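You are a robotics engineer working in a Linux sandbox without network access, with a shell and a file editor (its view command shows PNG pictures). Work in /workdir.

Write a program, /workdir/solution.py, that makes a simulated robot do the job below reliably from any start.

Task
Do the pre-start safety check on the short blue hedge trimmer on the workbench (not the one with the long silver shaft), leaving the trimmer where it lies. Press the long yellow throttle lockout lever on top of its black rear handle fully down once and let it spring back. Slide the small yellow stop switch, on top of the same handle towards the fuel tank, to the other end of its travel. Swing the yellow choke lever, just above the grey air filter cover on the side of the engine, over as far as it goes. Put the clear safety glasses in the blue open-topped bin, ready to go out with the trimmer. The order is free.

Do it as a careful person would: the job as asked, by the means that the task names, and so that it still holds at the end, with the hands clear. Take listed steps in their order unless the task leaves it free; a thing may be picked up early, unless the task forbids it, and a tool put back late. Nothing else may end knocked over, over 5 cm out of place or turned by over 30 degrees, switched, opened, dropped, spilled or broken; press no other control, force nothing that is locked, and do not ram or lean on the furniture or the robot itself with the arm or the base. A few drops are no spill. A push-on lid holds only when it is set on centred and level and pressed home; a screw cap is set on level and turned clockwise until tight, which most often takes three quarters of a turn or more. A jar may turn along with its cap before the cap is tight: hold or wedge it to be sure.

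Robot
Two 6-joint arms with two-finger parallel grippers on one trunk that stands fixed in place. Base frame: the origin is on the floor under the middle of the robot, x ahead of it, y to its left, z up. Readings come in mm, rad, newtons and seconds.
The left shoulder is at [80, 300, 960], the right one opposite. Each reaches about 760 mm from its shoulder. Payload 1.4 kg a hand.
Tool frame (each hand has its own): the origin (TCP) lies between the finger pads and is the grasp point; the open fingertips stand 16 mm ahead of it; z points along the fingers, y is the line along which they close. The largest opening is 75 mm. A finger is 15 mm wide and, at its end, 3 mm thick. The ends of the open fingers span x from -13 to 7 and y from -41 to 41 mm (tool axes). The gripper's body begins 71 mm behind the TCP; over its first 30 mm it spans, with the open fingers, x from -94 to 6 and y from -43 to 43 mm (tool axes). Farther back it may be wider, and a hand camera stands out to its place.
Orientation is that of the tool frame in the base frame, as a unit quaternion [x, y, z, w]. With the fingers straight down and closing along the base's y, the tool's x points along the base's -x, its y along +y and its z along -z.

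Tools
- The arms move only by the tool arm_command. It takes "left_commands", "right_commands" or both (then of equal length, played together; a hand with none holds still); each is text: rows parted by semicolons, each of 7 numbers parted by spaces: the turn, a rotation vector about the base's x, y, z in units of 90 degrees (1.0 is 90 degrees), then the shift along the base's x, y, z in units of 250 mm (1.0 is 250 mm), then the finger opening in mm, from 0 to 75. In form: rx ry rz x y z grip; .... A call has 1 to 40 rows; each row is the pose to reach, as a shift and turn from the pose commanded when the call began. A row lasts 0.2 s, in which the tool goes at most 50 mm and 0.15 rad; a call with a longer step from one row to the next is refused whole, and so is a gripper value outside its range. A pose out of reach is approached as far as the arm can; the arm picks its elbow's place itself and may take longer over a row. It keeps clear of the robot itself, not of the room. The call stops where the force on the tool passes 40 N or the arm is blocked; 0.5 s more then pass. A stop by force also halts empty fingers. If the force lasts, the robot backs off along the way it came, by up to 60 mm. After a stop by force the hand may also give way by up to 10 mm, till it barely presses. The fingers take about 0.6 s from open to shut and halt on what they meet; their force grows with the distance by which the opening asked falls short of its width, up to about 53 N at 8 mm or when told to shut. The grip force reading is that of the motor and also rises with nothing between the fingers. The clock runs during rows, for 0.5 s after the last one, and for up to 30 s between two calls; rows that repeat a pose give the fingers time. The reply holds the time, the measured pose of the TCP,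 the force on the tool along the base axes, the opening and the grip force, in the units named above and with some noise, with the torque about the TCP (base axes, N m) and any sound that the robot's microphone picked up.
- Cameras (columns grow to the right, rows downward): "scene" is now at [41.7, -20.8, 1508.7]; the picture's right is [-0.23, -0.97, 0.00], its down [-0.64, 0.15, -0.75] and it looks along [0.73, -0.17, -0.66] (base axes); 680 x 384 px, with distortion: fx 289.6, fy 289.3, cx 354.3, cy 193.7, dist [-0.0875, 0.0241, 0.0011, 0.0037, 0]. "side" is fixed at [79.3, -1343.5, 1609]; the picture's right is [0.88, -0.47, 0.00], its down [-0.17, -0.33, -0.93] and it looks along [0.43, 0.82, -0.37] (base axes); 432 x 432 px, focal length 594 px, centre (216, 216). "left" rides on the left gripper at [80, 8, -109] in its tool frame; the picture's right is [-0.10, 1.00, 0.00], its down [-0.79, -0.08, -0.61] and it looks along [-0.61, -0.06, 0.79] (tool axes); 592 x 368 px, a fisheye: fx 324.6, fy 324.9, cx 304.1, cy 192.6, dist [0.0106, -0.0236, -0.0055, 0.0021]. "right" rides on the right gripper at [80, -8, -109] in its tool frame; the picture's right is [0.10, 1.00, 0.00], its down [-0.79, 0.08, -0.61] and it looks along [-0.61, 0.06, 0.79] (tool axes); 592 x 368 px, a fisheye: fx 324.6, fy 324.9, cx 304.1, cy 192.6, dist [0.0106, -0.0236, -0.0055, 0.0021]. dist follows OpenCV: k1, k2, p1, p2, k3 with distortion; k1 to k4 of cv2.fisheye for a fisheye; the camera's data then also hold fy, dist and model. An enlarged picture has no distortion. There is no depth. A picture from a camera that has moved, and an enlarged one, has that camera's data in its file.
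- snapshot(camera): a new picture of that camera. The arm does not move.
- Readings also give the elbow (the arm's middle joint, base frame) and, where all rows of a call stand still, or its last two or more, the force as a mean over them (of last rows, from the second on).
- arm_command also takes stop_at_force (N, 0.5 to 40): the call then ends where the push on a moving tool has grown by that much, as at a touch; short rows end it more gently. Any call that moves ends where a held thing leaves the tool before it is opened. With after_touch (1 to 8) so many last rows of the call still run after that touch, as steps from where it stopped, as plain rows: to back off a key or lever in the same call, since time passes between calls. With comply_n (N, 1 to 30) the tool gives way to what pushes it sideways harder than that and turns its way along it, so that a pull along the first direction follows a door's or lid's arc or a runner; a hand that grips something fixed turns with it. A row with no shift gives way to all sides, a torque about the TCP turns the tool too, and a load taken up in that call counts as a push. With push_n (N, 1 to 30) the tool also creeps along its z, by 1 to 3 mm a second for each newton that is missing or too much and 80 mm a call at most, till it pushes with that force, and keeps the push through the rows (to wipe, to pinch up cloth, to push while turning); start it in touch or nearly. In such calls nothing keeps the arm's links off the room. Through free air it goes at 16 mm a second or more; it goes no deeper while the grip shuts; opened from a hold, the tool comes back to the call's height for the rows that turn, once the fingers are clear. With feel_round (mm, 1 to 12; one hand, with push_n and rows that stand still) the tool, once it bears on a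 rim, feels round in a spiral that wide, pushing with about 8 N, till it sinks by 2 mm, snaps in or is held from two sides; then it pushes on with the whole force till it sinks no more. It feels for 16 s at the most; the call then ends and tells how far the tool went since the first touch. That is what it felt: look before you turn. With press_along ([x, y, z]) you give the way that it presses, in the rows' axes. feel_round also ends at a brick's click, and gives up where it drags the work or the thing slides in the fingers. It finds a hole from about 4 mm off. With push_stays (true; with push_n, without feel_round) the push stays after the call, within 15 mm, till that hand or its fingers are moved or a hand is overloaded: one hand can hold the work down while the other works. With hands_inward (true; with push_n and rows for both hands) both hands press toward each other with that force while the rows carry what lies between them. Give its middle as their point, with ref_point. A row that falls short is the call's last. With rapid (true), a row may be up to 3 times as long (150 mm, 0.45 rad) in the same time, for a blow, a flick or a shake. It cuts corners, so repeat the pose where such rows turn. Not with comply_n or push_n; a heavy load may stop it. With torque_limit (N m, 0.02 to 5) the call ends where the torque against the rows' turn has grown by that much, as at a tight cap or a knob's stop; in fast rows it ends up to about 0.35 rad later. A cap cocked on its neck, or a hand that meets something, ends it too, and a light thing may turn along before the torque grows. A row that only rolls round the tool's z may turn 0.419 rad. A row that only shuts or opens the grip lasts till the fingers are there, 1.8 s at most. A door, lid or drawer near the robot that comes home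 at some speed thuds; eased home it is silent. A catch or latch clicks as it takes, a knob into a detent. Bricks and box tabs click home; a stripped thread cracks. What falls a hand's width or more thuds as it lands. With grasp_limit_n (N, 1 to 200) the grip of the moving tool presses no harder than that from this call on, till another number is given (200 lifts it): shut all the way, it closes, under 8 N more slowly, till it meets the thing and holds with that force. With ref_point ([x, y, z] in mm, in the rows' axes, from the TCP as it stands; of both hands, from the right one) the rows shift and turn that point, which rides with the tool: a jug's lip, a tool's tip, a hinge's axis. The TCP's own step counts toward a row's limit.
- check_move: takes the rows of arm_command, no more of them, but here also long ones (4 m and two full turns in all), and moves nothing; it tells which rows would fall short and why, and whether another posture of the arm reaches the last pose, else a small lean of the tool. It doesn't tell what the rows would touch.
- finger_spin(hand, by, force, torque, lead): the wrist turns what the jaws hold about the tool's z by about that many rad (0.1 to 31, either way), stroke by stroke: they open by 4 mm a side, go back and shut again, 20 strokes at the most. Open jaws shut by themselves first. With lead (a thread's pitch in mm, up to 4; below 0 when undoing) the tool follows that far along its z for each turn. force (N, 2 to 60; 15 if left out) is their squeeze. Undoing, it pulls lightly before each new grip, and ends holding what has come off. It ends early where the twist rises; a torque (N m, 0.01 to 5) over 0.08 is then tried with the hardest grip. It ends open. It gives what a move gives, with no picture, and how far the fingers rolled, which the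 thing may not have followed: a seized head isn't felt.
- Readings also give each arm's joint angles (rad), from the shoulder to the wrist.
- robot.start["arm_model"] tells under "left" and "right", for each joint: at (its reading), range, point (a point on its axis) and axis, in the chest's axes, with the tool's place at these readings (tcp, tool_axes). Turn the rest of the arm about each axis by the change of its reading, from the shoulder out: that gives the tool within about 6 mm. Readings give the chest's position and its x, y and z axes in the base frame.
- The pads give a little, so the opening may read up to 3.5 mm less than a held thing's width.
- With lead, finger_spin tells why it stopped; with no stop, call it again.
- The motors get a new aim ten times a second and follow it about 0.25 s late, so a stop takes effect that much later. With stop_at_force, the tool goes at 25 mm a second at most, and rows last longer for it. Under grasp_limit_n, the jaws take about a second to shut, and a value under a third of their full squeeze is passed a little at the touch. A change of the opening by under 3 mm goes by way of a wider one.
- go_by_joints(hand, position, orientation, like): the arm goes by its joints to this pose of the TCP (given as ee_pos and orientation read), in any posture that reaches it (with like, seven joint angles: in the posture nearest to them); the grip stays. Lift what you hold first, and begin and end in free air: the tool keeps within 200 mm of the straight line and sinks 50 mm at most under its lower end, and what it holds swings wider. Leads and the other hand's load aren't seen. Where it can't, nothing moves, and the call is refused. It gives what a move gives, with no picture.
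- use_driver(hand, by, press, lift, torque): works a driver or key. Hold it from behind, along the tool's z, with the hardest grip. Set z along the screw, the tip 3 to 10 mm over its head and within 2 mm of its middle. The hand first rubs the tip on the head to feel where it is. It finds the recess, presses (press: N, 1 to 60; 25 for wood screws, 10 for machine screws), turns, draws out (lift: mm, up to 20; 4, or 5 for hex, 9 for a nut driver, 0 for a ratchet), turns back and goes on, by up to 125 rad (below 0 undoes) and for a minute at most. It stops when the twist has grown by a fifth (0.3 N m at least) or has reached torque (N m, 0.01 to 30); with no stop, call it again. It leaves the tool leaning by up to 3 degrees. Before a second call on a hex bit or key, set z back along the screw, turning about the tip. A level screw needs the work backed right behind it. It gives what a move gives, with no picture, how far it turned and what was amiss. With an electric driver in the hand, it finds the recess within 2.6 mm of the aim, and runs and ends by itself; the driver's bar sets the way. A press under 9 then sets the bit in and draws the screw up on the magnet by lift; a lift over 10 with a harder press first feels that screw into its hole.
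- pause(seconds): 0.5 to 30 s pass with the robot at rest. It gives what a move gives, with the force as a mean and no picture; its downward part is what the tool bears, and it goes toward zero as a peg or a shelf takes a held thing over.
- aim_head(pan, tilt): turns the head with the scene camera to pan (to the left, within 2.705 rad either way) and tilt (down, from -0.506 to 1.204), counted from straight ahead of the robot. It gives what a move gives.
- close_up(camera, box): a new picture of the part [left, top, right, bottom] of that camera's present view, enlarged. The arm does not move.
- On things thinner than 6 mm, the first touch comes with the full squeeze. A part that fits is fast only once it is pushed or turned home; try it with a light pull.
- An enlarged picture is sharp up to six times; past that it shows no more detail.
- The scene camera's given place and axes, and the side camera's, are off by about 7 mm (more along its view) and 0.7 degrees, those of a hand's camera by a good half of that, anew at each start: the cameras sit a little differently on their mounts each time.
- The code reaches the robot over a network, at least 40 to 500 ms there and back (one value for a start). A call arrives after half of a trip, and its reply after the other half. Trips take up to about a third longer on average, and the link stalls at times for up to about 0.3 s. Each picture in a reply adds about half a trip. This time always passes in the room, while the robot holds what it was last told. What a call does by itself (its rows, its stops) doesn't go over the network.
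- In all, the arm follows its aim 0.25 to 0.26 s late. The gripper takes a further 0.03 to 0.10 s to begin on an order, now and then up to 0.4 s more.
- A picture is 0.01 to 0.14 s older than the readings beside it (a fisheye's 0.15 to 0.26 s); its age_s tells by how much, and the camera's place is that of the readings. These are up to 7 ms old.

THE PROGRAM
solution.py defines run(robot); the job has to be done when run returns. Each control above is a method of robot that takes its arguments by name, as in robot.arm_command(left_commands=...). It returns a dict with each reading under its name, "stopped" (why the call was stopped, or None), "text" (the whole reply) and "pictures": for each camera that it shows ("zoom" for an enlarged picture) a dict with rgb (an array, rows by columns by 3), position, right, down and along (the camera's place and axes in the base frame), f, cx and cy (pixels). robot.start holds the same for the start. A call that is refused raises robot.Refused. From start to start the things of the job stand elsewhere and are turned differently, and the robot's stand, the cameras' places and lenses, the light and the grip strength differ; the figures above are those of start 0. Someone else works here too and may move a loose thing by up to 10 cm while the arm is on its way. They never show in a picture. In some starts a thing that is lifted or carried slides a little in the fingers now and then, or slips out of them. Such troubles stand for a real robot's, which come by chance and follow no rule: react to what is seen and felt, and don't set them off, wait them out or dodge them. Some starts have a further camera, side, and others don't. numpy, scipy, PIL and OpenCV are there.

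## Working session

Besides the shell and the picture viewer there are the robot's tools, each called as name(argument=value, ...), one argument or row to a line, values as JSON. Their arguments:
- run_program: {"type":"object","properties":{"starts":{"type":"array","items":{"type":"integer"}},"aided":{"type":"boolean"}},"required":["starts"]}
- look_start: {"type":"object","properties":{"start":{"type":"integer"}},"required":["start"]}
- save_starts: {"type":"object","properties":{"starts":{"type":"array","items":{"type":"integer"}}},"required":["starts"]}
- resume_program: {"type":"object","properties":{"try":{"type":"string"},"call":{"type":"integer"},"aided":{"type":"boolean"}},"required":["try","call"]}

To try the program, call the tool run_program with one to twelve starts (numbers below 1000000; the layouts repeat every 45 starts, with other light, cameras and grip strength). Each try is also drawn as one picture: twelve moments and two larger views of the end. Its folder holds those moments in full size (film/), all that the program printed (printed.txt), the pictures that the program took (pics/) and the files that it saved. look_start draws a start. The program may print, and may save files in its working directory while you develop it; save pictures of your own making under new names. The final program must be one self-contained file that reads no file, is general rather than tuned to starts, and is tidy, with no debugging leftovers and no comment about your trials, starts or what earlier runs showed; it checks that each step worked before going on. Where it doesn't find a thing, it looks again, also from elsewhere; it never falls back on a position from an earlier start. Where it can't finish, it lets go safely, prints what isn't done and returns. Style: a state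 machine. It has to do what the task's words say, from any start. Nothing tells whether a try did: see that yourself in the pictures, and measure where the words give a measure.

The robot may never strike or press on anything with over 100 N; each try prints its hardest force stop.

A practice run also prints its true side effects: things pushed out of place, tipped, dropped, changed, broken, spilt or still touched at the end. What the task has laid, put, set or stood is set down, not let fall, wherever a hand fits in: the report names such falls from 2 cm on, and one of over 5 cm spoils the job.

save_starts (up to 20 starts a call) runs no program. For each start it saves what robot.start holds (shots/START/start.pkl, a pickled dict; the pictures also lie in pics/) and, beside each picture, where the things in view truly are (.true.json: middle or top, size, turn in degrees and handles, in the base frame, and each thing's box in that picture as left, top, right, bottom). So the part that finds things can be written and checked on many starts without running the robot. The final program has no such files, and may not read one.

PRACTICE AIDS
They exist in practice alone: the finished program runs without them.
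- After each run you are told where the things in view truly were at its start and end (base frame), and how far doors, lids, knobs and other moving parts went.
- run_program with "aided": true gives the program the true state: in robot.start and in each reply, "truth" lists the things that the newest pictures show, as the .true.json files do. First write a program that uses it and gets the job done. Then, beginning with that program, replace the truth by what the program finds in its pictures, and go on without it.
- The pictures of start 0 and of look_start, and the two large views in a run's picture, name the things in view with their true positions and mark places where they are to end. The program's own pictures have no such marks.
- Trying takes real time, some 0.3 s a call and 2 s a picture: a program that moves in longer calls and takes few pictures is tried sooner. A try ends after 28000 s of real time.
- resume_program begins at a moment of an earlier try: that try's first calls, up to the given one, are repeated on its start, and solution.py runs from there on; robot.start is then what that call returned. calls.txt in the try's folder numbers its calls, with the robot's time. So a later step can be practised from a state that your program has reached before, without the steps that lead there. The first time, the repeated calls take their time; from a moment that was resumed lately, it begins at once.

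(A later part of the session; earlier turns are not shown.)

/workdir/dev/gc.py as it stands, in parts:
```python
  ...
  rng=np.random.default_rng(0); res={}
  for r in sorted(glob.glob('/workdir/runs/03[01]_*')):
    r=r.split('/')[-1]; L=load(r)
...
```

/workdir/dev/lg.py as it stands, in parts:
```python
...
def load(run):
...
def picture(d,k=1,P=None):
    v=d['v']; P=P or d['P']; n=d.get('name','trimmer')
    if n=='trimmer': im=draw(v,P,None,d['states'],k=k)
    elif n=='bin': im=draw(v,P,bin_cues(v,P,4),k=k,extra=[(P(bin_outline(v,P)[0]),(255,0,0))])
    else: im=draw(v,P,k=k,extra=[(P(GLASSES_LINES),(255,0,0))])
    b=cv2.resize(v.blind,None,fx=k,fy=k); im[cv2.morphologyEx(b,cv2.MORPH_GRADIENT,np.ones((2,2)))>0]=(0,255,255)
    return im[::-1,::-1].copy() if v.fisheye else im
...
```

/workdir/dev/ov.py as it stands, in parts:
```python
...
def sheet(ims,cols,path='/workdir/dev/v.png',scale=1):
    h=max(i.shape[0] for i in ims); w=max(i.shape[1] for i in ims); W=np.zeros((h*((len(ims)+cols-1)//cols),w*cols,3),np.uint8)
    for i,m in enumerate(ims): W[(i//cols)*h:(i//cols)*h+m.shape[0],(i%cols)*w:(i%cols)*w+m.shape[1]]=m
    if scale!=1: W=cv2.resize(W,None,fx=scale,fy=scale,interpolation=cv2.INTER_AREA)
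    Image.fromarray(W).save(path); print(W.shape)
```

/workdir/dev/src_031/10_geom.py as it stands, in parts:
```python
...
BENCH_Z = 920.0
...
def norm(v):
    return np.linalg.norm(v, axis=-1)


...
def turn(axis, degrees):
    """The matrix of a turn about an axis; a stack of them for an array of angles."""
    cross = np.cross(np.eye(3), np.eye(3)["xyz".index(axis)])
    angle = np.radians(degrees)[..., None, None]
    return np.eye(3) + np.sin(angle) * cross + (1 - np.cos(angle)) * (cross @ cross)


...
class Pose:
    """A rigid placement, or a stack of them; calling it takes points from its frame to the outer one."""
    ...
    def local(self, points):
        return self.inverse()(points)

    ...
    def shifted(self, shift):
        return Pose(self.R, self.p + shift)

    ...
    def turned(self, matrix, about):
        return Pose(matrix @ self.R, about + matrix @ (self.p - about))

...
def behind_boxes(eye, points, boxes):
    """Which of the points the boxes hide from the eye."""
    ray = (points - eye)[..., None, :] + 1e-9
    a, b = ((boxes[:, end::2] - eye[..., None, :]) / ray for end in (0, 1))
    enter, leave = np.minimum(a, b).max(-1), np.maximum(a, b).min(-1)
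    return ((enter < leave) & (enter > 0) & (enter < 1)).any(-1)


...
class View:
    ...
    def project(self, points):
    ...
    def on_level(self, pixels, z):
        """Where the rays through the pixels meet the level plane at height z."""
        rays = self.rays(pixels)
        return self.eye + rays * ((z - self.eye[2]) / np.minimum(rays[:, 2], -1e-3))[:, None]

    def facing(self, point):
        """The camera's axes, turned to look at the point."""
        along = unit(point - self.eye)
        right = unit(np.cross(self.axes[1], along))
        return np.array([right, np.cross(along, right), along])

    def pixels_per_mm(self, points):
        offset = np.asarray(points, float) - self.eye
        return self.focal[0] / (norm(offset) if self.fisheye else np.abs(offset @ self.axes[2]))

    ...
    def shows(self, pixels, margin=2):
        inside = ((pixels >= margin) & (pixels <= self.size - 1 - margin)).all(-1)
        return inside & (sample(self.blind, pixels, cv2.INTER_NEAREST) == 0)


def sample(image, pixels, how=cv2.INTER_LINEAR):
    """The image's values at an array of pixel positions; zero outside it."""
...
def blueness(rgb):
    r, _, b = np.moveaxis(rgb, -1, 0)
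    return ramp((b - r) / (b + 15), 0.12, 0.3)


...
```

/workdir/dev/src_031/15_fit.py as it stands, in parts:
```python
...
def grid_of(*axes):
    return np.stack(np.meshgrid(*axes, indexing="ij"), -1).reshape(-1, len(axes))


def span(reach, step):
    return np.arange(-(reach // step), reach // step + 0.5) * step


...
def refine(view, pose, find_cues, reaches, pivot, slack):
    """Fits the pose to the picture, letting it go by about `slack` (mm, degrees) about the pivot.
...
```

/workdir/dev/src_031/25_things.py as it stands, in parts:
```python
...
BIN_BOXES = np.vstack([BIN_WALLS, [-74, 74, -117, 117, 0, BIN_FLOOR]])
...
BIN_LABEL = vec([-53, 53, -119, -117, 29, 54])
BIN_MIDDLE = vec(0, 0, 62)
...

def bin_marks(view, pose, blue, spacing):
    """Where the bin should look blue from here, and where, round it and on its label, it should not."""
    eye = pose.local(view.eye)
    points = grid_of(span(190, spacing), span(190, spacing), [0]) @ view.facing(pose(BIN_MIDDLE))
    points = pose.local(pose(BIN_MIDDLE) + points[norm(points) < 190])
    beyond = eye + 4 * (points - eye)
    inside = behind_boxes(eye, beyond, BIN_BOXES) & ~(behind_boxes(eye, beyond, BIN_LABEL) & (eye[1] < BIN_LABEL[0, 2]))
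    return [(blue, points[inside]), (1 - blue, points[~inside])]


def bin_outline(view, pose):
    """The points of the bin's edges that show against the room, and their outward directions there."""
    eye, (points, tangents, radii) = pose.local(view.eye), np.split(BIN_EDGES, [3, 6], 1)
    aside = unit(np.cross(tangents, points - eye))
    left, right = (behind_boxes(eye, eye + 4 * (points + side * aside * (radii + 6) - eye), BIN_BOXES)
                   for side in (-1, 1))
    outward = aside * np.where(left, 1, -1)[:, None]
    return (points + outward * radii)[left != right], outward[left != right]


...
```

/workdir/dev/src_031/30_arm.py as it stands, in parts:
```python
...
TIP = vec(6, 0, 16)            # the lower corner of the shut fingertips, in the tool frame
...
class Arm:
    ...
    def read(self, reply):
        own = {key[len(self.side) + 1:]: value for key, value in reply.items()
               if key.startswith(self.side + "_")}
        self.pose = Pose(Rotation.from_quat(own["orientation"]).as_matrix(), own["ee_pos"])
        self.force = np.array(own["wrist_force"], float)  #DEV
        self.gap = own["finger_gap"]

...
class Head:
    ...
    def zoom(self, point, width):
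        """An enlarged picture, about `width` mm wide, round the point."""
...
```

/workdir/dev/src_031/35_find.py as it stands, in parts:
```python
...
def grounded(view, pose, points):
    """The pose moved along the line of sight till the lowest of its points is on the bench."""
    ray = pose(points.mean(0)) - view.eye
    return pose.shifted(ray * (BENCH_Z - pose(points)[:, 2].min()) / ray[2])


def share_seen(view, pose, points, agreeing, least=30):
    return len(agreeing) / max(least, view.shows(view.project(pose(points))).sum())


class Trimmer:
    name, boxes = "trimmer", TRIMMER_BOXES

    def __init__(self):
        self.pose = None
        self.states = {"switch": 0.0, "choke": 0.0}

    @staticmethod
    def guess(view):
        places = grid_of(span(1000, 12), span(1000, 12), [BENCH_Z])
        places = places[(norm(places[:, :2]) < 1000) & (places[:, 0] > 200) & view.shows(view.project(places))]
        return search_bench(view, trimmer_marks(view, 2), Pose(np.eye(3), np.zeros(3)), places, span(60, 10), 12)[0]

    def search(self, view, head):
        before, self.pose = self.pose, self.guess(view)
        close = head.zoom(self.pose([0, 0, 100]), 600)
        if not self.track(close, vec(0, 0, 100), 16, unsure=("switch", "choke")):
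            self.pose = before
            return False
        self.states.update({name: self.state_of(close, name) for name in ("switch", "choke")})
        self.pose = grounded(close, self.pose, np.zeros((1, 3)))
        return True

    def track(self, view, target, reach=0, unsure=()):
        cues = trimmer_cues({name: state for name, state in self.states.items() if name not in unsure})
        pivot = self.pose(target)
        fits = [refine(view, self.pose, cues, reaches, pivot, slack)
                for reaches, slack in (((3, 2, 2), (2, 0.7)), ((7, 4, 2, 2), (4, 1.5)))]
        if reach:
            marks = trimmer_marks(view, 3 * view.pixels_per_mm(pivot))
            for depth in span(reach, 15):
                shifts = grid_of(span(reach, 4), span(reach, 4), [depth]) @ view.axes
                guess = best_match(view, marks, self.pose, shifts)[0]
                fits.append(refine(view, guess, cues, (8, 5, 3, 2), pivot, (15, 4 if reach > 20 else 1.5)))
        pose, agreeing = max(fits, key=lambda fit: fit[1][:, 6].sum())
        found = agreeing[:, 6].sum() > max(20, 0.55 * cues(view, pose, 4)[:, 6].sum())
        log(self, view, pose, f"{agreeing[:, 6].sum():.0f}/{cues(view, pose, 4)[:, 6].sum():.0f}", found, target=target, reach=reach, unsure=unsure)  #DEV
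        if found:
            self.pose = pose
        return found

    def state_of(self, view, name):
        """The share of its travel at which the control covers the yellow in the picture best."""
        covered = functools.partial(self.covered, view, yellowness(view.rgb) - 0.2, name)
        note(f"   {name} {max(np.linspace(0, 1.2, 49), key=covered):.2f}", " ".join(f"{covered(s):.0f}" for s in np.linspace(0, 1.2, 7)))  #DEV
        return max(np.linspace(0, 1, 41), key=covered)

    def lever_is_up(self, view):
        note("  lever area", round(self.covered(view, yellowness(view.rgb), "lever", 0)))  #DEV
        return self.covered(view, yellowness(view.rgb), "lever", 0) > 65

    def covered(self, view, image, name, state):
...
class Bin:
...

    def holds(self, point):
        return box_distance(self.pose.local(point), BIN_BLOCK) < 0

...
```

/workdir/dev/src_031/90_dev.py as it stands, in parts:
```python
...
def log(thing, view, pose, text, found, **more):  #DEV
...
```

View /workdir/dev/v.png

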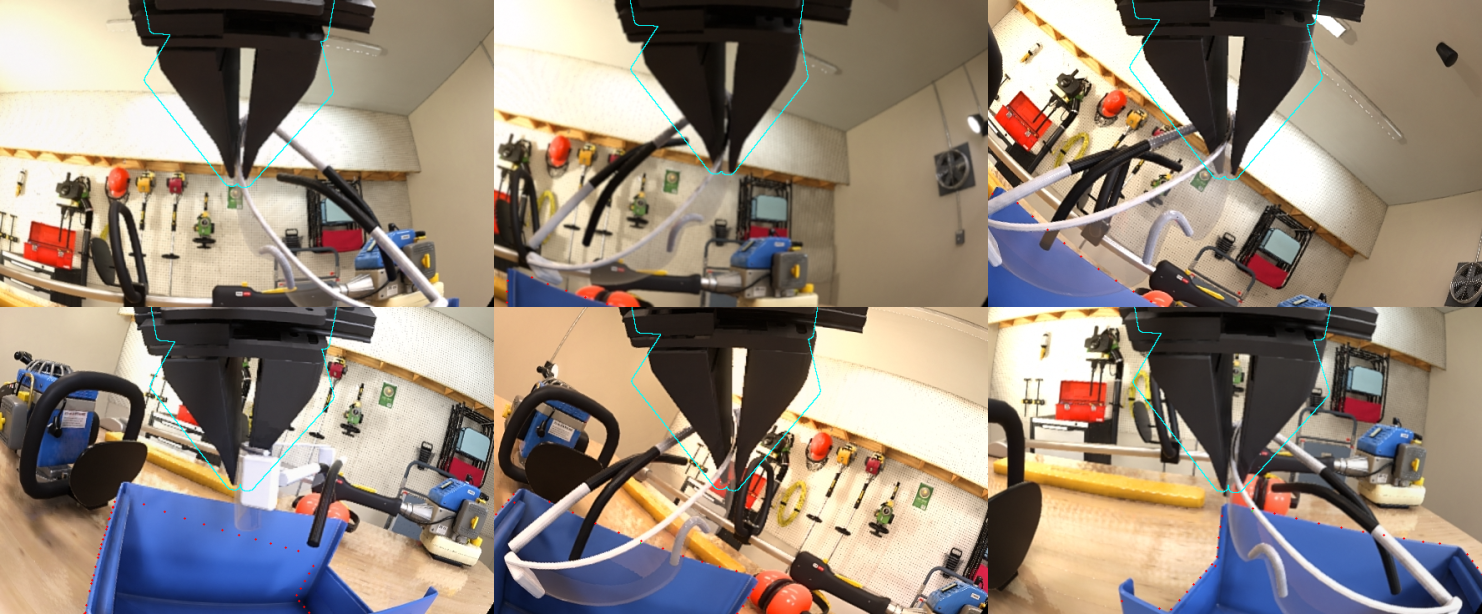

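```bash
cd /workdir/dev; python3 - <<'E'
p='src/25_things.py'; s=open(p).read()
a=s.index("def bin_marks("); b=s.index("def bin_outline(")
s=s[:a]+'''def bin_overlap(view, middle, radius):
    """A function that rates poses of the bin by how well it would cover the blue seen round `middle`."""
    points = grid_of(span(radius, 10), span(radius, 10), [0]) @ view.facing(middle)
    points = middle + points[(norm(points) < radius) & view.shows(view.project(middle + points))]
    blue, beyond = sample(blueness(view.rgb), view.project(points)), view.eye + 4 * (points - view.eye)

    def rate(pose):
        eye, ends = pose.local(view.eye), pose.local(beyond)
        covered = behind_boxes(eye, ends, BIN_BOXES) & ~(behind_boxes(eye, ends, BIN_LABEL) & (eye[1] < BIN_LABEL[0, 2]))
        return blue[covered].sum() / (covered.sum() + blue[~covered].sum() + 1)
    return rate


'''+s[b:]
open(p,'w').write(s)
p='src/35_find.py'; s=open(p).read()
a=s.index("    @staticmethod\n    def guess(view):\n        \"\"\"Tries the bin's"); b=s.index("    def holds(self, point):")
s=s[:a]+'''    @staticmethod
    def fit(view, pose, reach, yaws):
        """Tries the bin round the pose and fits the likeliest placements. Returns the best one, how
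        well it covers the blue and the share of its outline that is seen."""
        rate = bin_overlap(view, pose(BIN_MIDDLE), 190 + reach)
        guesses = [pose.turned(turn("z", yaw), pose.p).shifted(shift) for yaw in yaws
                   for shift in grid_of(span(reach, 20), span(reach, 20), [0])]
        fits = []
        for guess in [pose, *sorted(guesses, key=rate)[-5:]]:
            for reaches, slack in (((25, 14, 7), (15, 3)), ((10, 5, 3), (8, 1.5))):
                guess, agreeing = refine(view, guess, bin_cues, reaches, guess(BIN_MIDDLE), slack)
            fits.append((guess, rate(guess), share_seen(view, guess, bin_outline(view, guess)[0], agreeing)))
        return max(fits, key=lambda fit: fit[1] + 0.2 * fit[2] - 3e-4 * norm(fit[0].p - pose.p))

    def search(self, view, head):
        """Takes a close look at each large blue patch within reach."""
        _, _, stats, middles = cv2.connectedComponentsWithStats((blueness(view.rgb) > 0.5).astype(np.uint8))
        for area, middle in sorted(zip(stats[1:, cv2.CC_STAT_AREA], middles[1:]), key=lambda patch: -patch[0]):
            place = view.on_level(middle, BENCH_Z + BIN_MIDDLE[2])[0]
            if area > 9000 * view.pixels_per_mm(place) ** 2 and norm(place[:2]) < 1200:
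                close = head.zoom(place, 560)
                pose, overlap, share = self.fit(close, Pose(np.eye(3), place - BIN_MIDDLE), 40, range(0, 360, 12))
                log(self, close, pose, f"{overlap:.2f}/{share:.2f}", overlap > 0.7 and share > 0.55)  #DEV
                if overlap > 0.7 and share > 0.55:
                    self.pose = grounded(close, pose, np.zeros((1, 3)))
                    return True
        return False

    def track(self, view, target, reach=20):
        pose, overlap, share = self.fit(view, self.pose, reach, span(reach / 4, 12))
        found = overlap > 0.7 and share > 0.4
        log(self, view, pose, f"{overlap:.2f}/{share:.2f}", found, reach=reach)  #DEV
        if found:
            self.pose = pose
        return found

'''+s[b:]
open(p,'w').write(s)
E
./build.sh; cat > bh.py <<'E'
from lg import *
import glob,time
ims=[]; A=[]
for r in sorted(glob.glob('/workdir/runs/03[01]_*')+glob.glob('/workdir/runs/028_*')):
    r=r.split('/')[-1]; L=load(r); out=[]; S=None
    for i,d in enumerate(L):
        if d['name']=='bin' and not d['T'] and d['found']: S=grounded(d['v'],d['P'],np.zeros((1,3)))
        if d['name']=='bin' and d['T'] and d['gap']<15 and d['gap']>1:
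            v=d['v']; reach=d['reach'] or 20; t0=time.time()
            P,o,sh=Bin.fit(v,S,reach,span(reach/4,12)); tip=d['T'](TIP)*[1,1,0]+[0,0,960]; ok=o>.7 and sh>.4
            out.append(f"{i}:{o*100:.0f}/{sh*100:.0f}"+(f"j{norm(P.local(tip)-S.local(tip)):.0f}" if ok else 'L'))
            if ok: S=P
            if f'{r[-2:]}:{i}' in sys.argv[1:]: ims.append(cv2.resize(picture(d,P=P),(494,307),interpolation=cv2.INTER_AREA))
    print(r[9:],*out)
if ims: sheet(ims,3)
E
time python3 bh.py 46:11 46:14 65:8 54:16 54:20 70:12
```

```text
68 10:77/77j11 13:67/53L 15:79/78j23 16:97/20L 17:94/30L
69 15:77/83j21 18:9/0L 19:86/83j23 20:99/0L 21:95/0L
73 9:82/86j13 12:60/27L 13:83/47j3 14:99/30L 15:98/20L
76 9:76/84j9 12:85/23L 13:75/47j4 14:99/23L 15:94/0L
81 8:87/83j16 11:93/81j5 13:89/76j7 14:80/69j13 15:75/67j35
89 9:82/57j27 12:82/46j47 14:86/63j7 16:79/62j7 17:69/33L
46 11:74/57j30 14:93/85j13 16:90/85j7 17:95/92j5 18:98/63j6
48 8:73/70j11 11:84/83j10 13:89/87j6 15:87/53j7 16:89/30L
49 8:78/70j27 11:82/77j5 13:85/90j6 14:95/83j3 15:100/53j2
51 8:66/63L 11:77/53j18 12:79/88j4 13:92/67j3 14:97/40L
53 14:78/59j14 17:83/87j18 19:83/73j3 22:85/47j9 23:88/43j18
54 16:86/82j36 20:91/83j6 22:84/83j4 24:89/63j11 25:53/43L
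55 8:90/83j10 11:83/83j11 13:91/90j3 14:87/60j6 15:54/47L
56 9:84/83j10 12:81/70j9 14:86/77j4 16:88/77j4 17:89/33L
57 9:81/74j10 13:83/90j21 15:85/87j4 17:92/83j3 18:95/67j7
58 34:81/74j32 37:86/77j16 38:84/75j4 39:93/86j13 40:97/67j8
59 8:88/94j6 11:72/70j7 13:89/67j3 15:94/57j26 16:89/20L
61 8:84/86j30 11:83/60j3 13:83/57j1 15:87/53j7 16:90/20L
62 8:84/73j17 11:94/97j7 13:94/73j6 15:88/57j2 16:51/0L 17:79/23L 18:55/23L
64 18:89/84j14 21:89/79j11 24:91/87j8 25:94/77j7 26:98/20L
65 8:73/46j20 9:0/0L 18:81/59j21 21:75/83j9 22:78/73j3 23:95/53j9 24:99/27L
66 9:79/70j26 12:87/80j2 14:81/63j6 16:88/50j4 17:92/0L
67 8:80/63j32 11:80/60j23 13:86/53j2 15:90/50j12 16:91/23L
70 9:73/63j14 12:85/73j22 13:88/87j6 14:98/77j5 15:99/53j19
71 10:75/59j7 13:89/80j7 16:93/77j6 19:78/43j7 20:47/0L 21:49/30L 22:76/37L
72 8:81/91j8 11:70/67j6 13:86/63j3 15:89/57j37 16:87/23L
(614, 1482, 3)
real	0m43.161s
user	0m43.050s
sys	0m0.242s
```

View /workdir/dev/v.png

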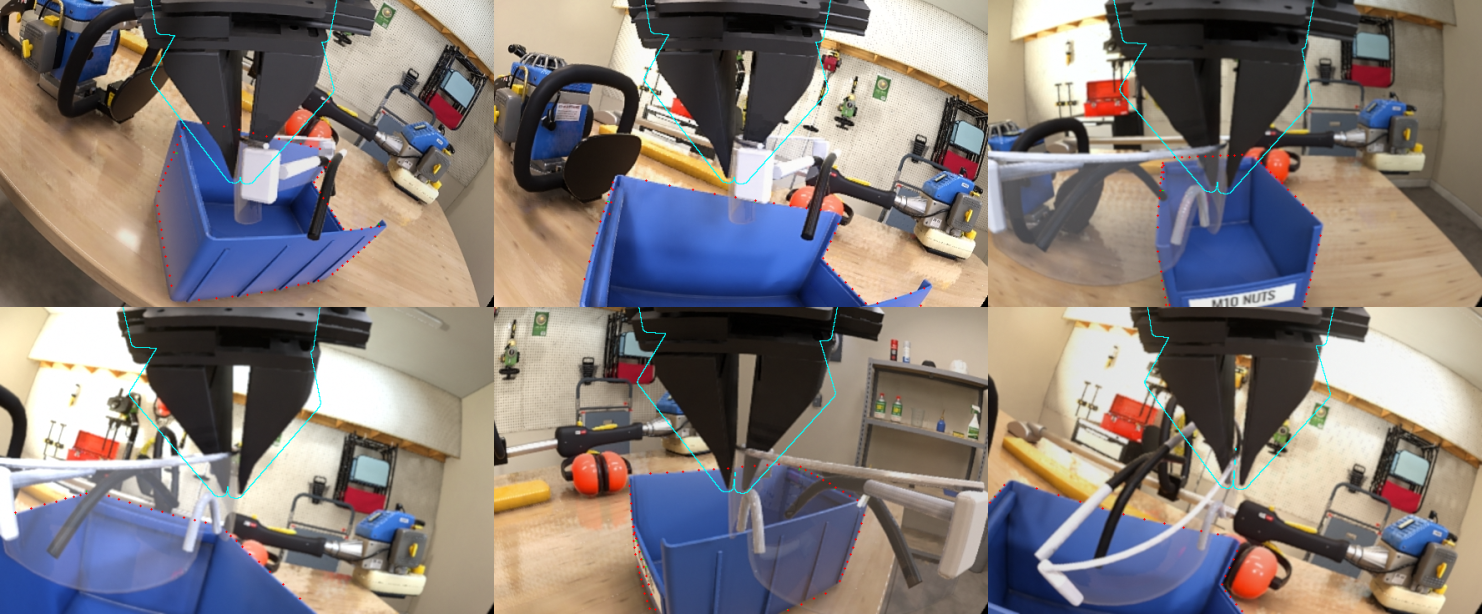

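```bash
cd /workdir/dev; ls; wc -l src/*; cat build.sh; cat src/10_geom.py src/15_fit.py
```

```text
ba.pkl
ba.py
ba0.pkl
bh.py
bn0.py
bn1.py
bn2.py
bn3.py
build.sh
c1.py
c2.py
c3.py
c4.py
c5.py
c6.py
c7.py
carve.py
dr.py
e1.py
e10.py
e2.py
e3.py
e4.py
e5.py
e6.py
e7.py
e8.py
e9.py
full.py
g2.py
gauge.py
gc.py
gl.pkl
gl0.py
gl1.py
gl2.py
gs.py
hb.py
lay.py
lay2.py
lg.py
lh.py
lib0.py
lib1.py
lib2.py
lv.py
m0.png
m1.png
m2.png
m3.png
mont.py
old_40_job.py
ov.py
pl0.py
pl1.py
pl2.py
pl3.py
reach.py
reach2.py
reach3.py
reg.py
screws.pkl
screws.py
sfm.py
sfm2.py
sfm3.py
sfm4.py
sfm_m.pkl
sfm_x.pkl
shapes.pkl
shp.py
sm.py
sol.py
src
src_024
src_027
src_031
t.py
t1.py
t2.py
t3.py
t4.py
t5.py
t6.py
t7.py
tab.py
truth.py
v.png
vp.py
vw.py
xc.py
xg.py
xr.py
  241 src/10_geom.py
  130 src/15_fit.py
   95 src/20_trimmer.py
  108 src/25_things.py
  260 src/30_arm.py
  193 src/35_find.py
  120 src/38_plan.py
   38 src/39_controls.py
  405 src/50_job.py
   23 src/90_dev.py
 1613 total
#!/bin/bash
# usage: build.sh [experiment.py]  (keeps #DEV lines)   |   build.sh final
cd /workdir/dev
if [ "$1" = final ]; then cat src/*.py | grep -v '#DEV' > ../solution.py
else cat src/*.py $1 > ../solution.py; fi
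cat src/*.py > sol.py
python3 -m py_compile ../solution.py
import collections
import contextlib
import functools
import itertools

import cv2
import numpy as np
from scipy.interpolate import CubicSpline
from scipy.spatial.transform import Rotation

UP = np.array([0.0, 0.0, 1.0])
BENCH_Z = 920.0


class Trouble(Exception):
    """A step could not be carried out."""


# ---------------------------------------------------------------- geometry

def vec(*values):
    return np.array(values, float)


def norm(v):
    return np.linalg.norm(v, axis=-1)


def unit(v):
    return v / np.maximum(norm(v), 1e-9)[..., None]


def rotation(rotvec):
    return cv2.Rodrigues(np.asarray(rotvec, float))[0]


def rotvec_of(matrix):
    return Rotation.from_matrix(matrix).as_rotvec()


def turn(axis, degrees):
    """The matrix of a turn about an axis; a stack of them for an array of angles."""
    cross = np.cross(np.eye(3), np.eye(3)["xyz".index(axis)])
    angle = np.radians(degrees)[..., None, None]
    return np.eye(3) + np.sin(angle) * cross + (1 - np.cos(angle)) * (cross @ cross)


def apply(matrices, vectors):
    return np.einsum("...ij,...j->...i", matrices, vectors)


def orthonormal(matrix):
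    u, _, vt = np.linalg.svd(np.asarray(matrix, float))
    return u @ vt


def bearing(v):
    return np.degrees(np.arctan2(v[..., 1], v[..., 0]))


def elevation(v):
    return np.degrees(np.arctan2(v[..., 2], norm(v[..., :2])))


def tool_axes(heading, dip, roll=0.0):
    """Fingers pointing along `heading`, `dip` below level; at roll 0 the camera hangs below."""
    return turn("z", heading) @ turn("y", 90 + dip) @ turn("z", roll)


class Pose:
    """A rigid placement, or a stack of them; calling it takes points from its frame to the outer one."""

    def __init__(self, axes, origin):
        self.R = np.asarray(axes, float)
        self.p = np.asarray(origin, float)

    def __call__(self, points):
        points = np.asarray(points, float)
        return points @ self.R.swapaxes(-1, -2) + (self.p if points.ndim == 1 else self.p[..., None, :])

    def __matmul__(self, other):
        return Pose(self.R @ other.R, apply(self.R, other.p) + self.p)

    def __getitem__(self, index):
        return Pose(self.R[index], self.p[index])

    def local(self, points):
        return self.inverse()(points)

    def inverse(self):
        back = self.R.swapaxes(-1, -2)
        return Pose(back, -apply(back, self.p))

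    def shifted(self, shift):
        return Pose(self.R, self.p + shift)

    def backed(self, distance):
        return self.shifted(-distance * self.R[..., 2])

    def turned(self, matrix, about):
        return Pose(matrix @ self.R, about + matrix @ (self.p - about))

    @property
    def yaw(self):
        return bearing(self.R[:, 0])


def box_corners(centre, half, tilt=0.0):
    signs = np.array(list(itertools.product((-1, 1), repeat=3)))
    return signs * half @ turn("x", tilt).T + centre


def box_distance(points, boxes):
    """Signed distance from each point to the nearest of the boxes [x0, x1, y0, y1, z0, z1]."""
    nearest, coordinates = np.inf, np.moveaxis(points, -1, 0)
    for box in boxes:
        out = [np.maximum(low - c, c - high) for c, (low, high) in zip(coordinates, box.reshape(3, 2))]
        apart = np.sqrt(sum(np.maximum(o, 0) ** 2 for o in out))
        nearest = np.minimum(nearest, apart + np.minimum(np.maximum.reduce(out), 0))
    return nearest


def behind_boxes(eye, points, boxes):
    """Which of the points the boxes hide from the eye."""
    ray = (points - eye)[..., None, :] + 1e-9
    a, b = ((boxes[:, end::2] - eye[..., None, :]) / ray for end in (0, 1))
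    enter, leave = np.minimum(a, b).max(-1), np.maximum(a, b).min(-1)
    return ((enter < leave) & (enter > 0) & (enter < 1)).any(-1)


# ---------------------------------------------------------------- pictures

class View:
    """A picture together with the camera that took it."""

    def __init__(self, picture):
        self.rgb = np.asarray(picture["rgb"], np.float32)
        self.size = np.array(self.rgb.shape[1::-1])
        self.eye = np.array(picture["position"], float)
        self.axes = orthonormal([picture["right"], picture["down"], picture["along"]])
        self.focal = vec(picture["f"], picture.get("fy", picture["f"]))
        self.centre = vec(picture["cx"], picture["cy"])
        self.fisheye = picture.get("model") == "fisheye"
        self.dist = np.array(picture.get("dist", np.zeros(5)), float)
        self.blind = np.zeros(self.rgb.shape[:2], np.uint8)

    def yellow_edges(self):
        return edge_rating((self.rgb[..., :2].min(-1) - self.rgb[..., 2]) / 12, yellowness(self.rgb))

    def blue_edges(self):
        return edge_rating((self.rgb[..., 2] - self.rgb[..., 0]) / 12, blueness(self.rgb))

    def project(self, points):
        x, y, z = np.moveaxis((np.asarray(points, float) - self.eye) @ self.axes.T, -1, 0)
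        if self.fisheye:
            r = np.hypot(x, y) + 1e-9
            angle = np.arctan2(r, z)
            scale = angle * np.polyval([*self.dist[3::-1], 1], np.minimum(angle, 1.3) ** 2) / r
            u, v = x * scale, y * scale
        else:
            k1, k2, p1, p2, k3 = self.dist
            x, y = (np.clip(c / np.maximum(z, 1e-3), -3, 3) for c in (x, y))
            r2 = x * x + y * y
            radial = np.polyval([k3, k2, k1, 1], np.minimum(r2, 3))
            u = x * radial + 2 * p1 * x * y + p2 * (r2 + 2 * x * x)
            v = y * radial + p1 * (r2 + 2 * y * y) + 2 * p2 * x * y
        return np.stack([u, v], -1) * self.focal + self.centre

    def rays(self, pixels):
        flat = ((np.asarray(pixels, float) - self.centre) / self.focal).reshape(-1, 1, 2)
        undistort = cv2.fisheye.undistortPoints if self.fisheye else cv2.undistortPoints
        flat = undistort(flat, np.eye(3), self.dist).reshape(-1, 2)
        return unit(np.c_[flat, np.ones(len(flat))] @ self.axes)

    def on_level(self, pixels, z):
        """Where the rays through the pixels meet the level plane at height z."""
        rays = self.rays(pixels)
        return self.eye + rays * ((z - self.eye[2]) / np.minimum(rays[:, 2], -1e-3))[:, None]

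    def facing(self, point):
        """The camera's axes, turned to look at the point."""
        along = unit(point - self.eye)
        right = unit(np.cross(self.axes[1], along))
        return np.array([right, np.cross(along, right), along])

    def pixels_per_mm(self, points):
        offset = np.asarray(points, float) - self.eye
        return self.focal[0] / (norm(offset) if self.fisheye else np.abs(offset @ self.axes[2]))

    def silhouette(self, corners, radius):
        """A mask of the convex body that has these corners and is rounded by the radius."""
        mask, hull = np.zeros_like(self.blind), cv2.convexHull((16 * self.project(corners)).astype(np.int32))
        cv2.fillConvexPoly(mask, hull, 1, shift=4)
        return cv2.polylines(mask, [hull], True, 1, max(1, int(2 * radius * self.pixels_per_mm(corners[0]))), shift=4)

    def shows(self, pixels, margin=2):
        inside = ((pixels >= margin) & (pixels <= self.size - 1 - margin)).all(-1)
        return inside & (sample(self.blind, pixels, cv2.INTER_NEAREST) == 0)


def sample(image, pixels, how=cv2.INTER_LINEAR):
    """The image's values at an array of pixel positions; zero outside it."""
    shape, count = pixels.shape[:-1], pixels[..., 0].size
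    grid = np.zeros(((count // 1000 + 1) * 1000, 2), np.float32)
    grid[:count] = pixels.reshape(-1, 2)
    values = cv2.remap(image, grid.reshape(-1, 1000, 2), None, how)
    return values.reshape(-1, *image.shape[2:])[:count].reshape(shape + image.shape[2:])


def ramp(values, low, high):
    return np.clip((values - low) / (high - low), 0, 1).astype(np.float32)


def blur(image, sigma):
    return cv2.GaussianBlur(image, (0, 0), sigma)


def yellowness(rgb):
    r, g, b = np.moveaxis(rgb, -1, 0)
    return ramp((np.minimum(r, g) - b) / (g + 12), 0.42, 0.6) * ramp(g / (r + 5), 0.5, 0.6)


def blueness(rgb):
    r, _, b = np.moveaxis(rgb, -1, 0)
    return ramp((b - r) / (b + 15), 0.12, 0.3)


def darkness(rgb):
    value = rgb.max(-1)
    return ramp(value / np.percentile(value, 80), 0.4, 0.22)


def peak_of(scores):
    """The (column, row) of the highest score, to a fraction of a cell, or None at the border."""
    row, col = np.unravel_index(scores.argmax(), scores.shape)
    if not (0 < row < scores.shape[0] - 1 and 0 < col < scores.shape[1] - 1):
        return None
    lines = scores[row, col - 1:col + 2], scores[row - 1:row + 2, col]
    return vec(col, row) + [0.5 * (a - c) / min(a - 2 * b + c, -1e-9) for a, b, c in lines]


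# ---------------------------------------------------------------- fitting models to pictures
#
# A "mark" is (image, points): the image is high where those points of a thing should show.
# A "cue" is a row [x, y, z, nu, nv, place, weight]: this point of the thing was seen at that
# place along the picture's direction (nu, nv).

def grid_of(*axes):
    return np.stack(np.meshgrid(*axes, indexing="ij"), -1).reshape(-1, len(axes))


def span(reach, step):
    return np.arange(-(reach // step), reach // step + 0.5) * step


def best_match(view, marks, pose, shifts, yaws=(0,)):
    """Tries the pose with every shift and yaw; returns the best one and its score (up to 1)."""
    best, top = pose, -np.inf
    for yaw in yaws:
        turned = Pose(turn("z", yaw) @ pose.R, pose.p)
        scores = 0
        for image, points in marks:
            pixels = view.project(turned(points) + shifts[:, None])
            scores += np.where(view.shows(pixels), sample(image, pixels), 0.2).mean(1) / len(marks)
        if scores.max() > top:
            best, top = turned.shifted(shifts[scores.argmax()]), scores.max()
    return best, top


def search_bench(view, marks, pose, shifts, yaws, step):
    """As best_match, then closing in on the best placement from a grid `step` mm wide."""
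    pose, score = best_match(view, marks, pose, shifts, yaws)
    for size in (step / 2, step / 5):
        shifts = grid_of(span(3 * size, size), span(3 * size, size), [0])
        pose, score = best_match(view, marks, pose, shifts, span(3, 1) * size / step * 5)
    return pose, score


def outline(view, pose, corners, spacing=2.5):
    """Points on the silhouette of a convex part, with their outward directions in the picture."""
    pixels = view.project(pose(corners))
    hull = cv2.convexHull(pixels.astype(np.float32), returnPoints=False).ravel()
    starts, ends = corners[hull], corners[np.roll(hull, -1)]
    lengths = norm(pixels[np.roll(hull, -1)] - pixels[hull]) / view.pixels_per_mm(pose(starts))
    along = np.arange(spacing / 2, lengths.sum(), spacing)
    side = np.searchsorted(np.cumsum(lengths), along)
    share = 1 - (np.cumsum(lengths)[side] - along) / lengths[side]
    points = starts[side] + (ends - starts)[side] * share[:, None]
    return points, across(view, pose, points, unit(ends - starts)[side])


def across(view, pose, points, tangents):
    step = unit(view.project(pose(points + tangents)) - view.project(pose(points)))
    return step[:, ::-1] * [1, -1]


def line_cues(view, pose, points, normals, respond, reach, swell=0.0, weight=0.5):
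    """Looks along each normal for the peak of `respond`, which rates profiles of the picture."""
    if not len(points):
        return np.zeros((0, 7))
    scale = view.pixels_per_mm(pose(points))
    centres = view.project(pose(points)) + normals * (swell * scale)[:, None]
    pitch = max(0.5, np.median(scale) / 4)
    steps = span(reach * np.median(scale) + 7 * pitch, pitch)
    pixels = centres[:, None] + steps[:, None] * normals[:, None]
    rating = respond(pixels) * view.shows(pixels)
    rating = (rating * np.exp(-0.4 * (steps / steps[-1]) ** 2))[:, 5:-5]
    peak = rating[:, 1:-1].argmax(1)
    before, at, after = (rating[np.arange(len(peak)), peak + i] for i in range(3))
    found = (at > 1) & (at >= np.maximum(before, after))
    offset = steps[6 + peak] + pitch * 0.5 * (before - after) / np.minimum(before - 2 * at + after, -1e-6)
    place = (view.project(pose(points)) * normals).sum(1) + offset
    return np.c_[points, normals, place, np.full(len(place), weight)][found]


def edge_rating(strength, presence):
    """Rates the steps on a profile where a colour ends."""
    def respond(pixels):
        level, there = sample(strength, pixels), sample(presence, pixels)
        drop = np.roll(level, 2, 1) - np.roll(level, -2, 1)
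        return drop * (np.roll(there, 5, 1) - np.roll(there, -5, 1) > 0.4)
    return respond


def disc_cues(view, pose, discs, reach):
    """Finds bright or dark discs [x, y, z, radius, sign] that face along the thing's -x."""
    shade, cues = np.log(view.rgb[..., 1] + 10), []
    for *centre, radius, sign in discs:
        if not view.shows(view.project(pose(centre)), 8) or unit(centre - pose.local(view.eye))[0] < 0.55:
            continue
        inner, outer = span(1.7 * radius, 1 / 3), span(1.7 * radius + reach + 0.7, 1 / 3)
        patch = grid_of([0], outer, outer).reshape(len(outer), len(outer), 3)
        patch = sample(shade, np.clip(view.project(pose(centre + patch)), 0, view.size - 1))
        disc = sign * np.clip(2 * (radius - np.hypot(inner, inner[:, None])), -1, 1)
        scores = cv2.matchTemplate(patch, disc.astype(np.float32), cv2.TM_CCOEFF_NORMED)
        peak = peak_of(scores)
        if peak is not None and scores.max() > 0.68:
            dz, dy = (peak - (len(scores) - 1) / 2) / 3
            u, v = view.project(pose(centre + vec(0, dy, dz)))
            cues += [[*centre, 1, 0, u, 2.5], [*centre, 0, 1, v, 2.5]]
    return np.reshape(cues, (-1, 7))


def misfit(view, pose, cues):
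    """How far each cue lies from the model, in mm."""
    points = pose(cues[:, :3])
    return ((view.project(points) * cues[:, 3:5]).sum(1) - cues[:, 5]) / view.pixels_per_mm(points)


def refine(view, pose, find_cues, reaches, pivot, slack):
    """Fits the pose to the picture, letting it go by about `slack` (mm, degrees) about the pivot.

    Returns the pose and the cues that agree with it."""
    spread = np.repeat([slack[0], np.radians(slack[1])], 3)

    def moved(change):
        return pose.turned(rotation(change[3:] * spread[3:]), pivot).shifted(change[:3] * spread[:3])

    change = np.zeros(6)
    for reach in reaches:
        cues = find_cues(view, moved(change), reach)
        if len(cues) < 6:
            return pose, cues[:0]
        for width in reach * vec(1, 0.5, 0.3, 0.25, 0.25):
            errors = misfit(view, moved(change), cues)
            slope = np.stack([misfit(view, moved(change + 0.01 * e), cues) - errors for e in np.eye(6)], 1) * 100
            weights = (cues[:, 6] / max(0.5, reach / 4)) ** 2 / (1 + (errors / width) ** 2) ** 2
            change -= np.linalg.solve(slope.T * weights @ slope + np.eye(6), slope.T * weights @ errors + change)
    return moved(change), cues[np.abs(misfit(view, moved(change), cues)) < reaches[-1] / 2]
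```

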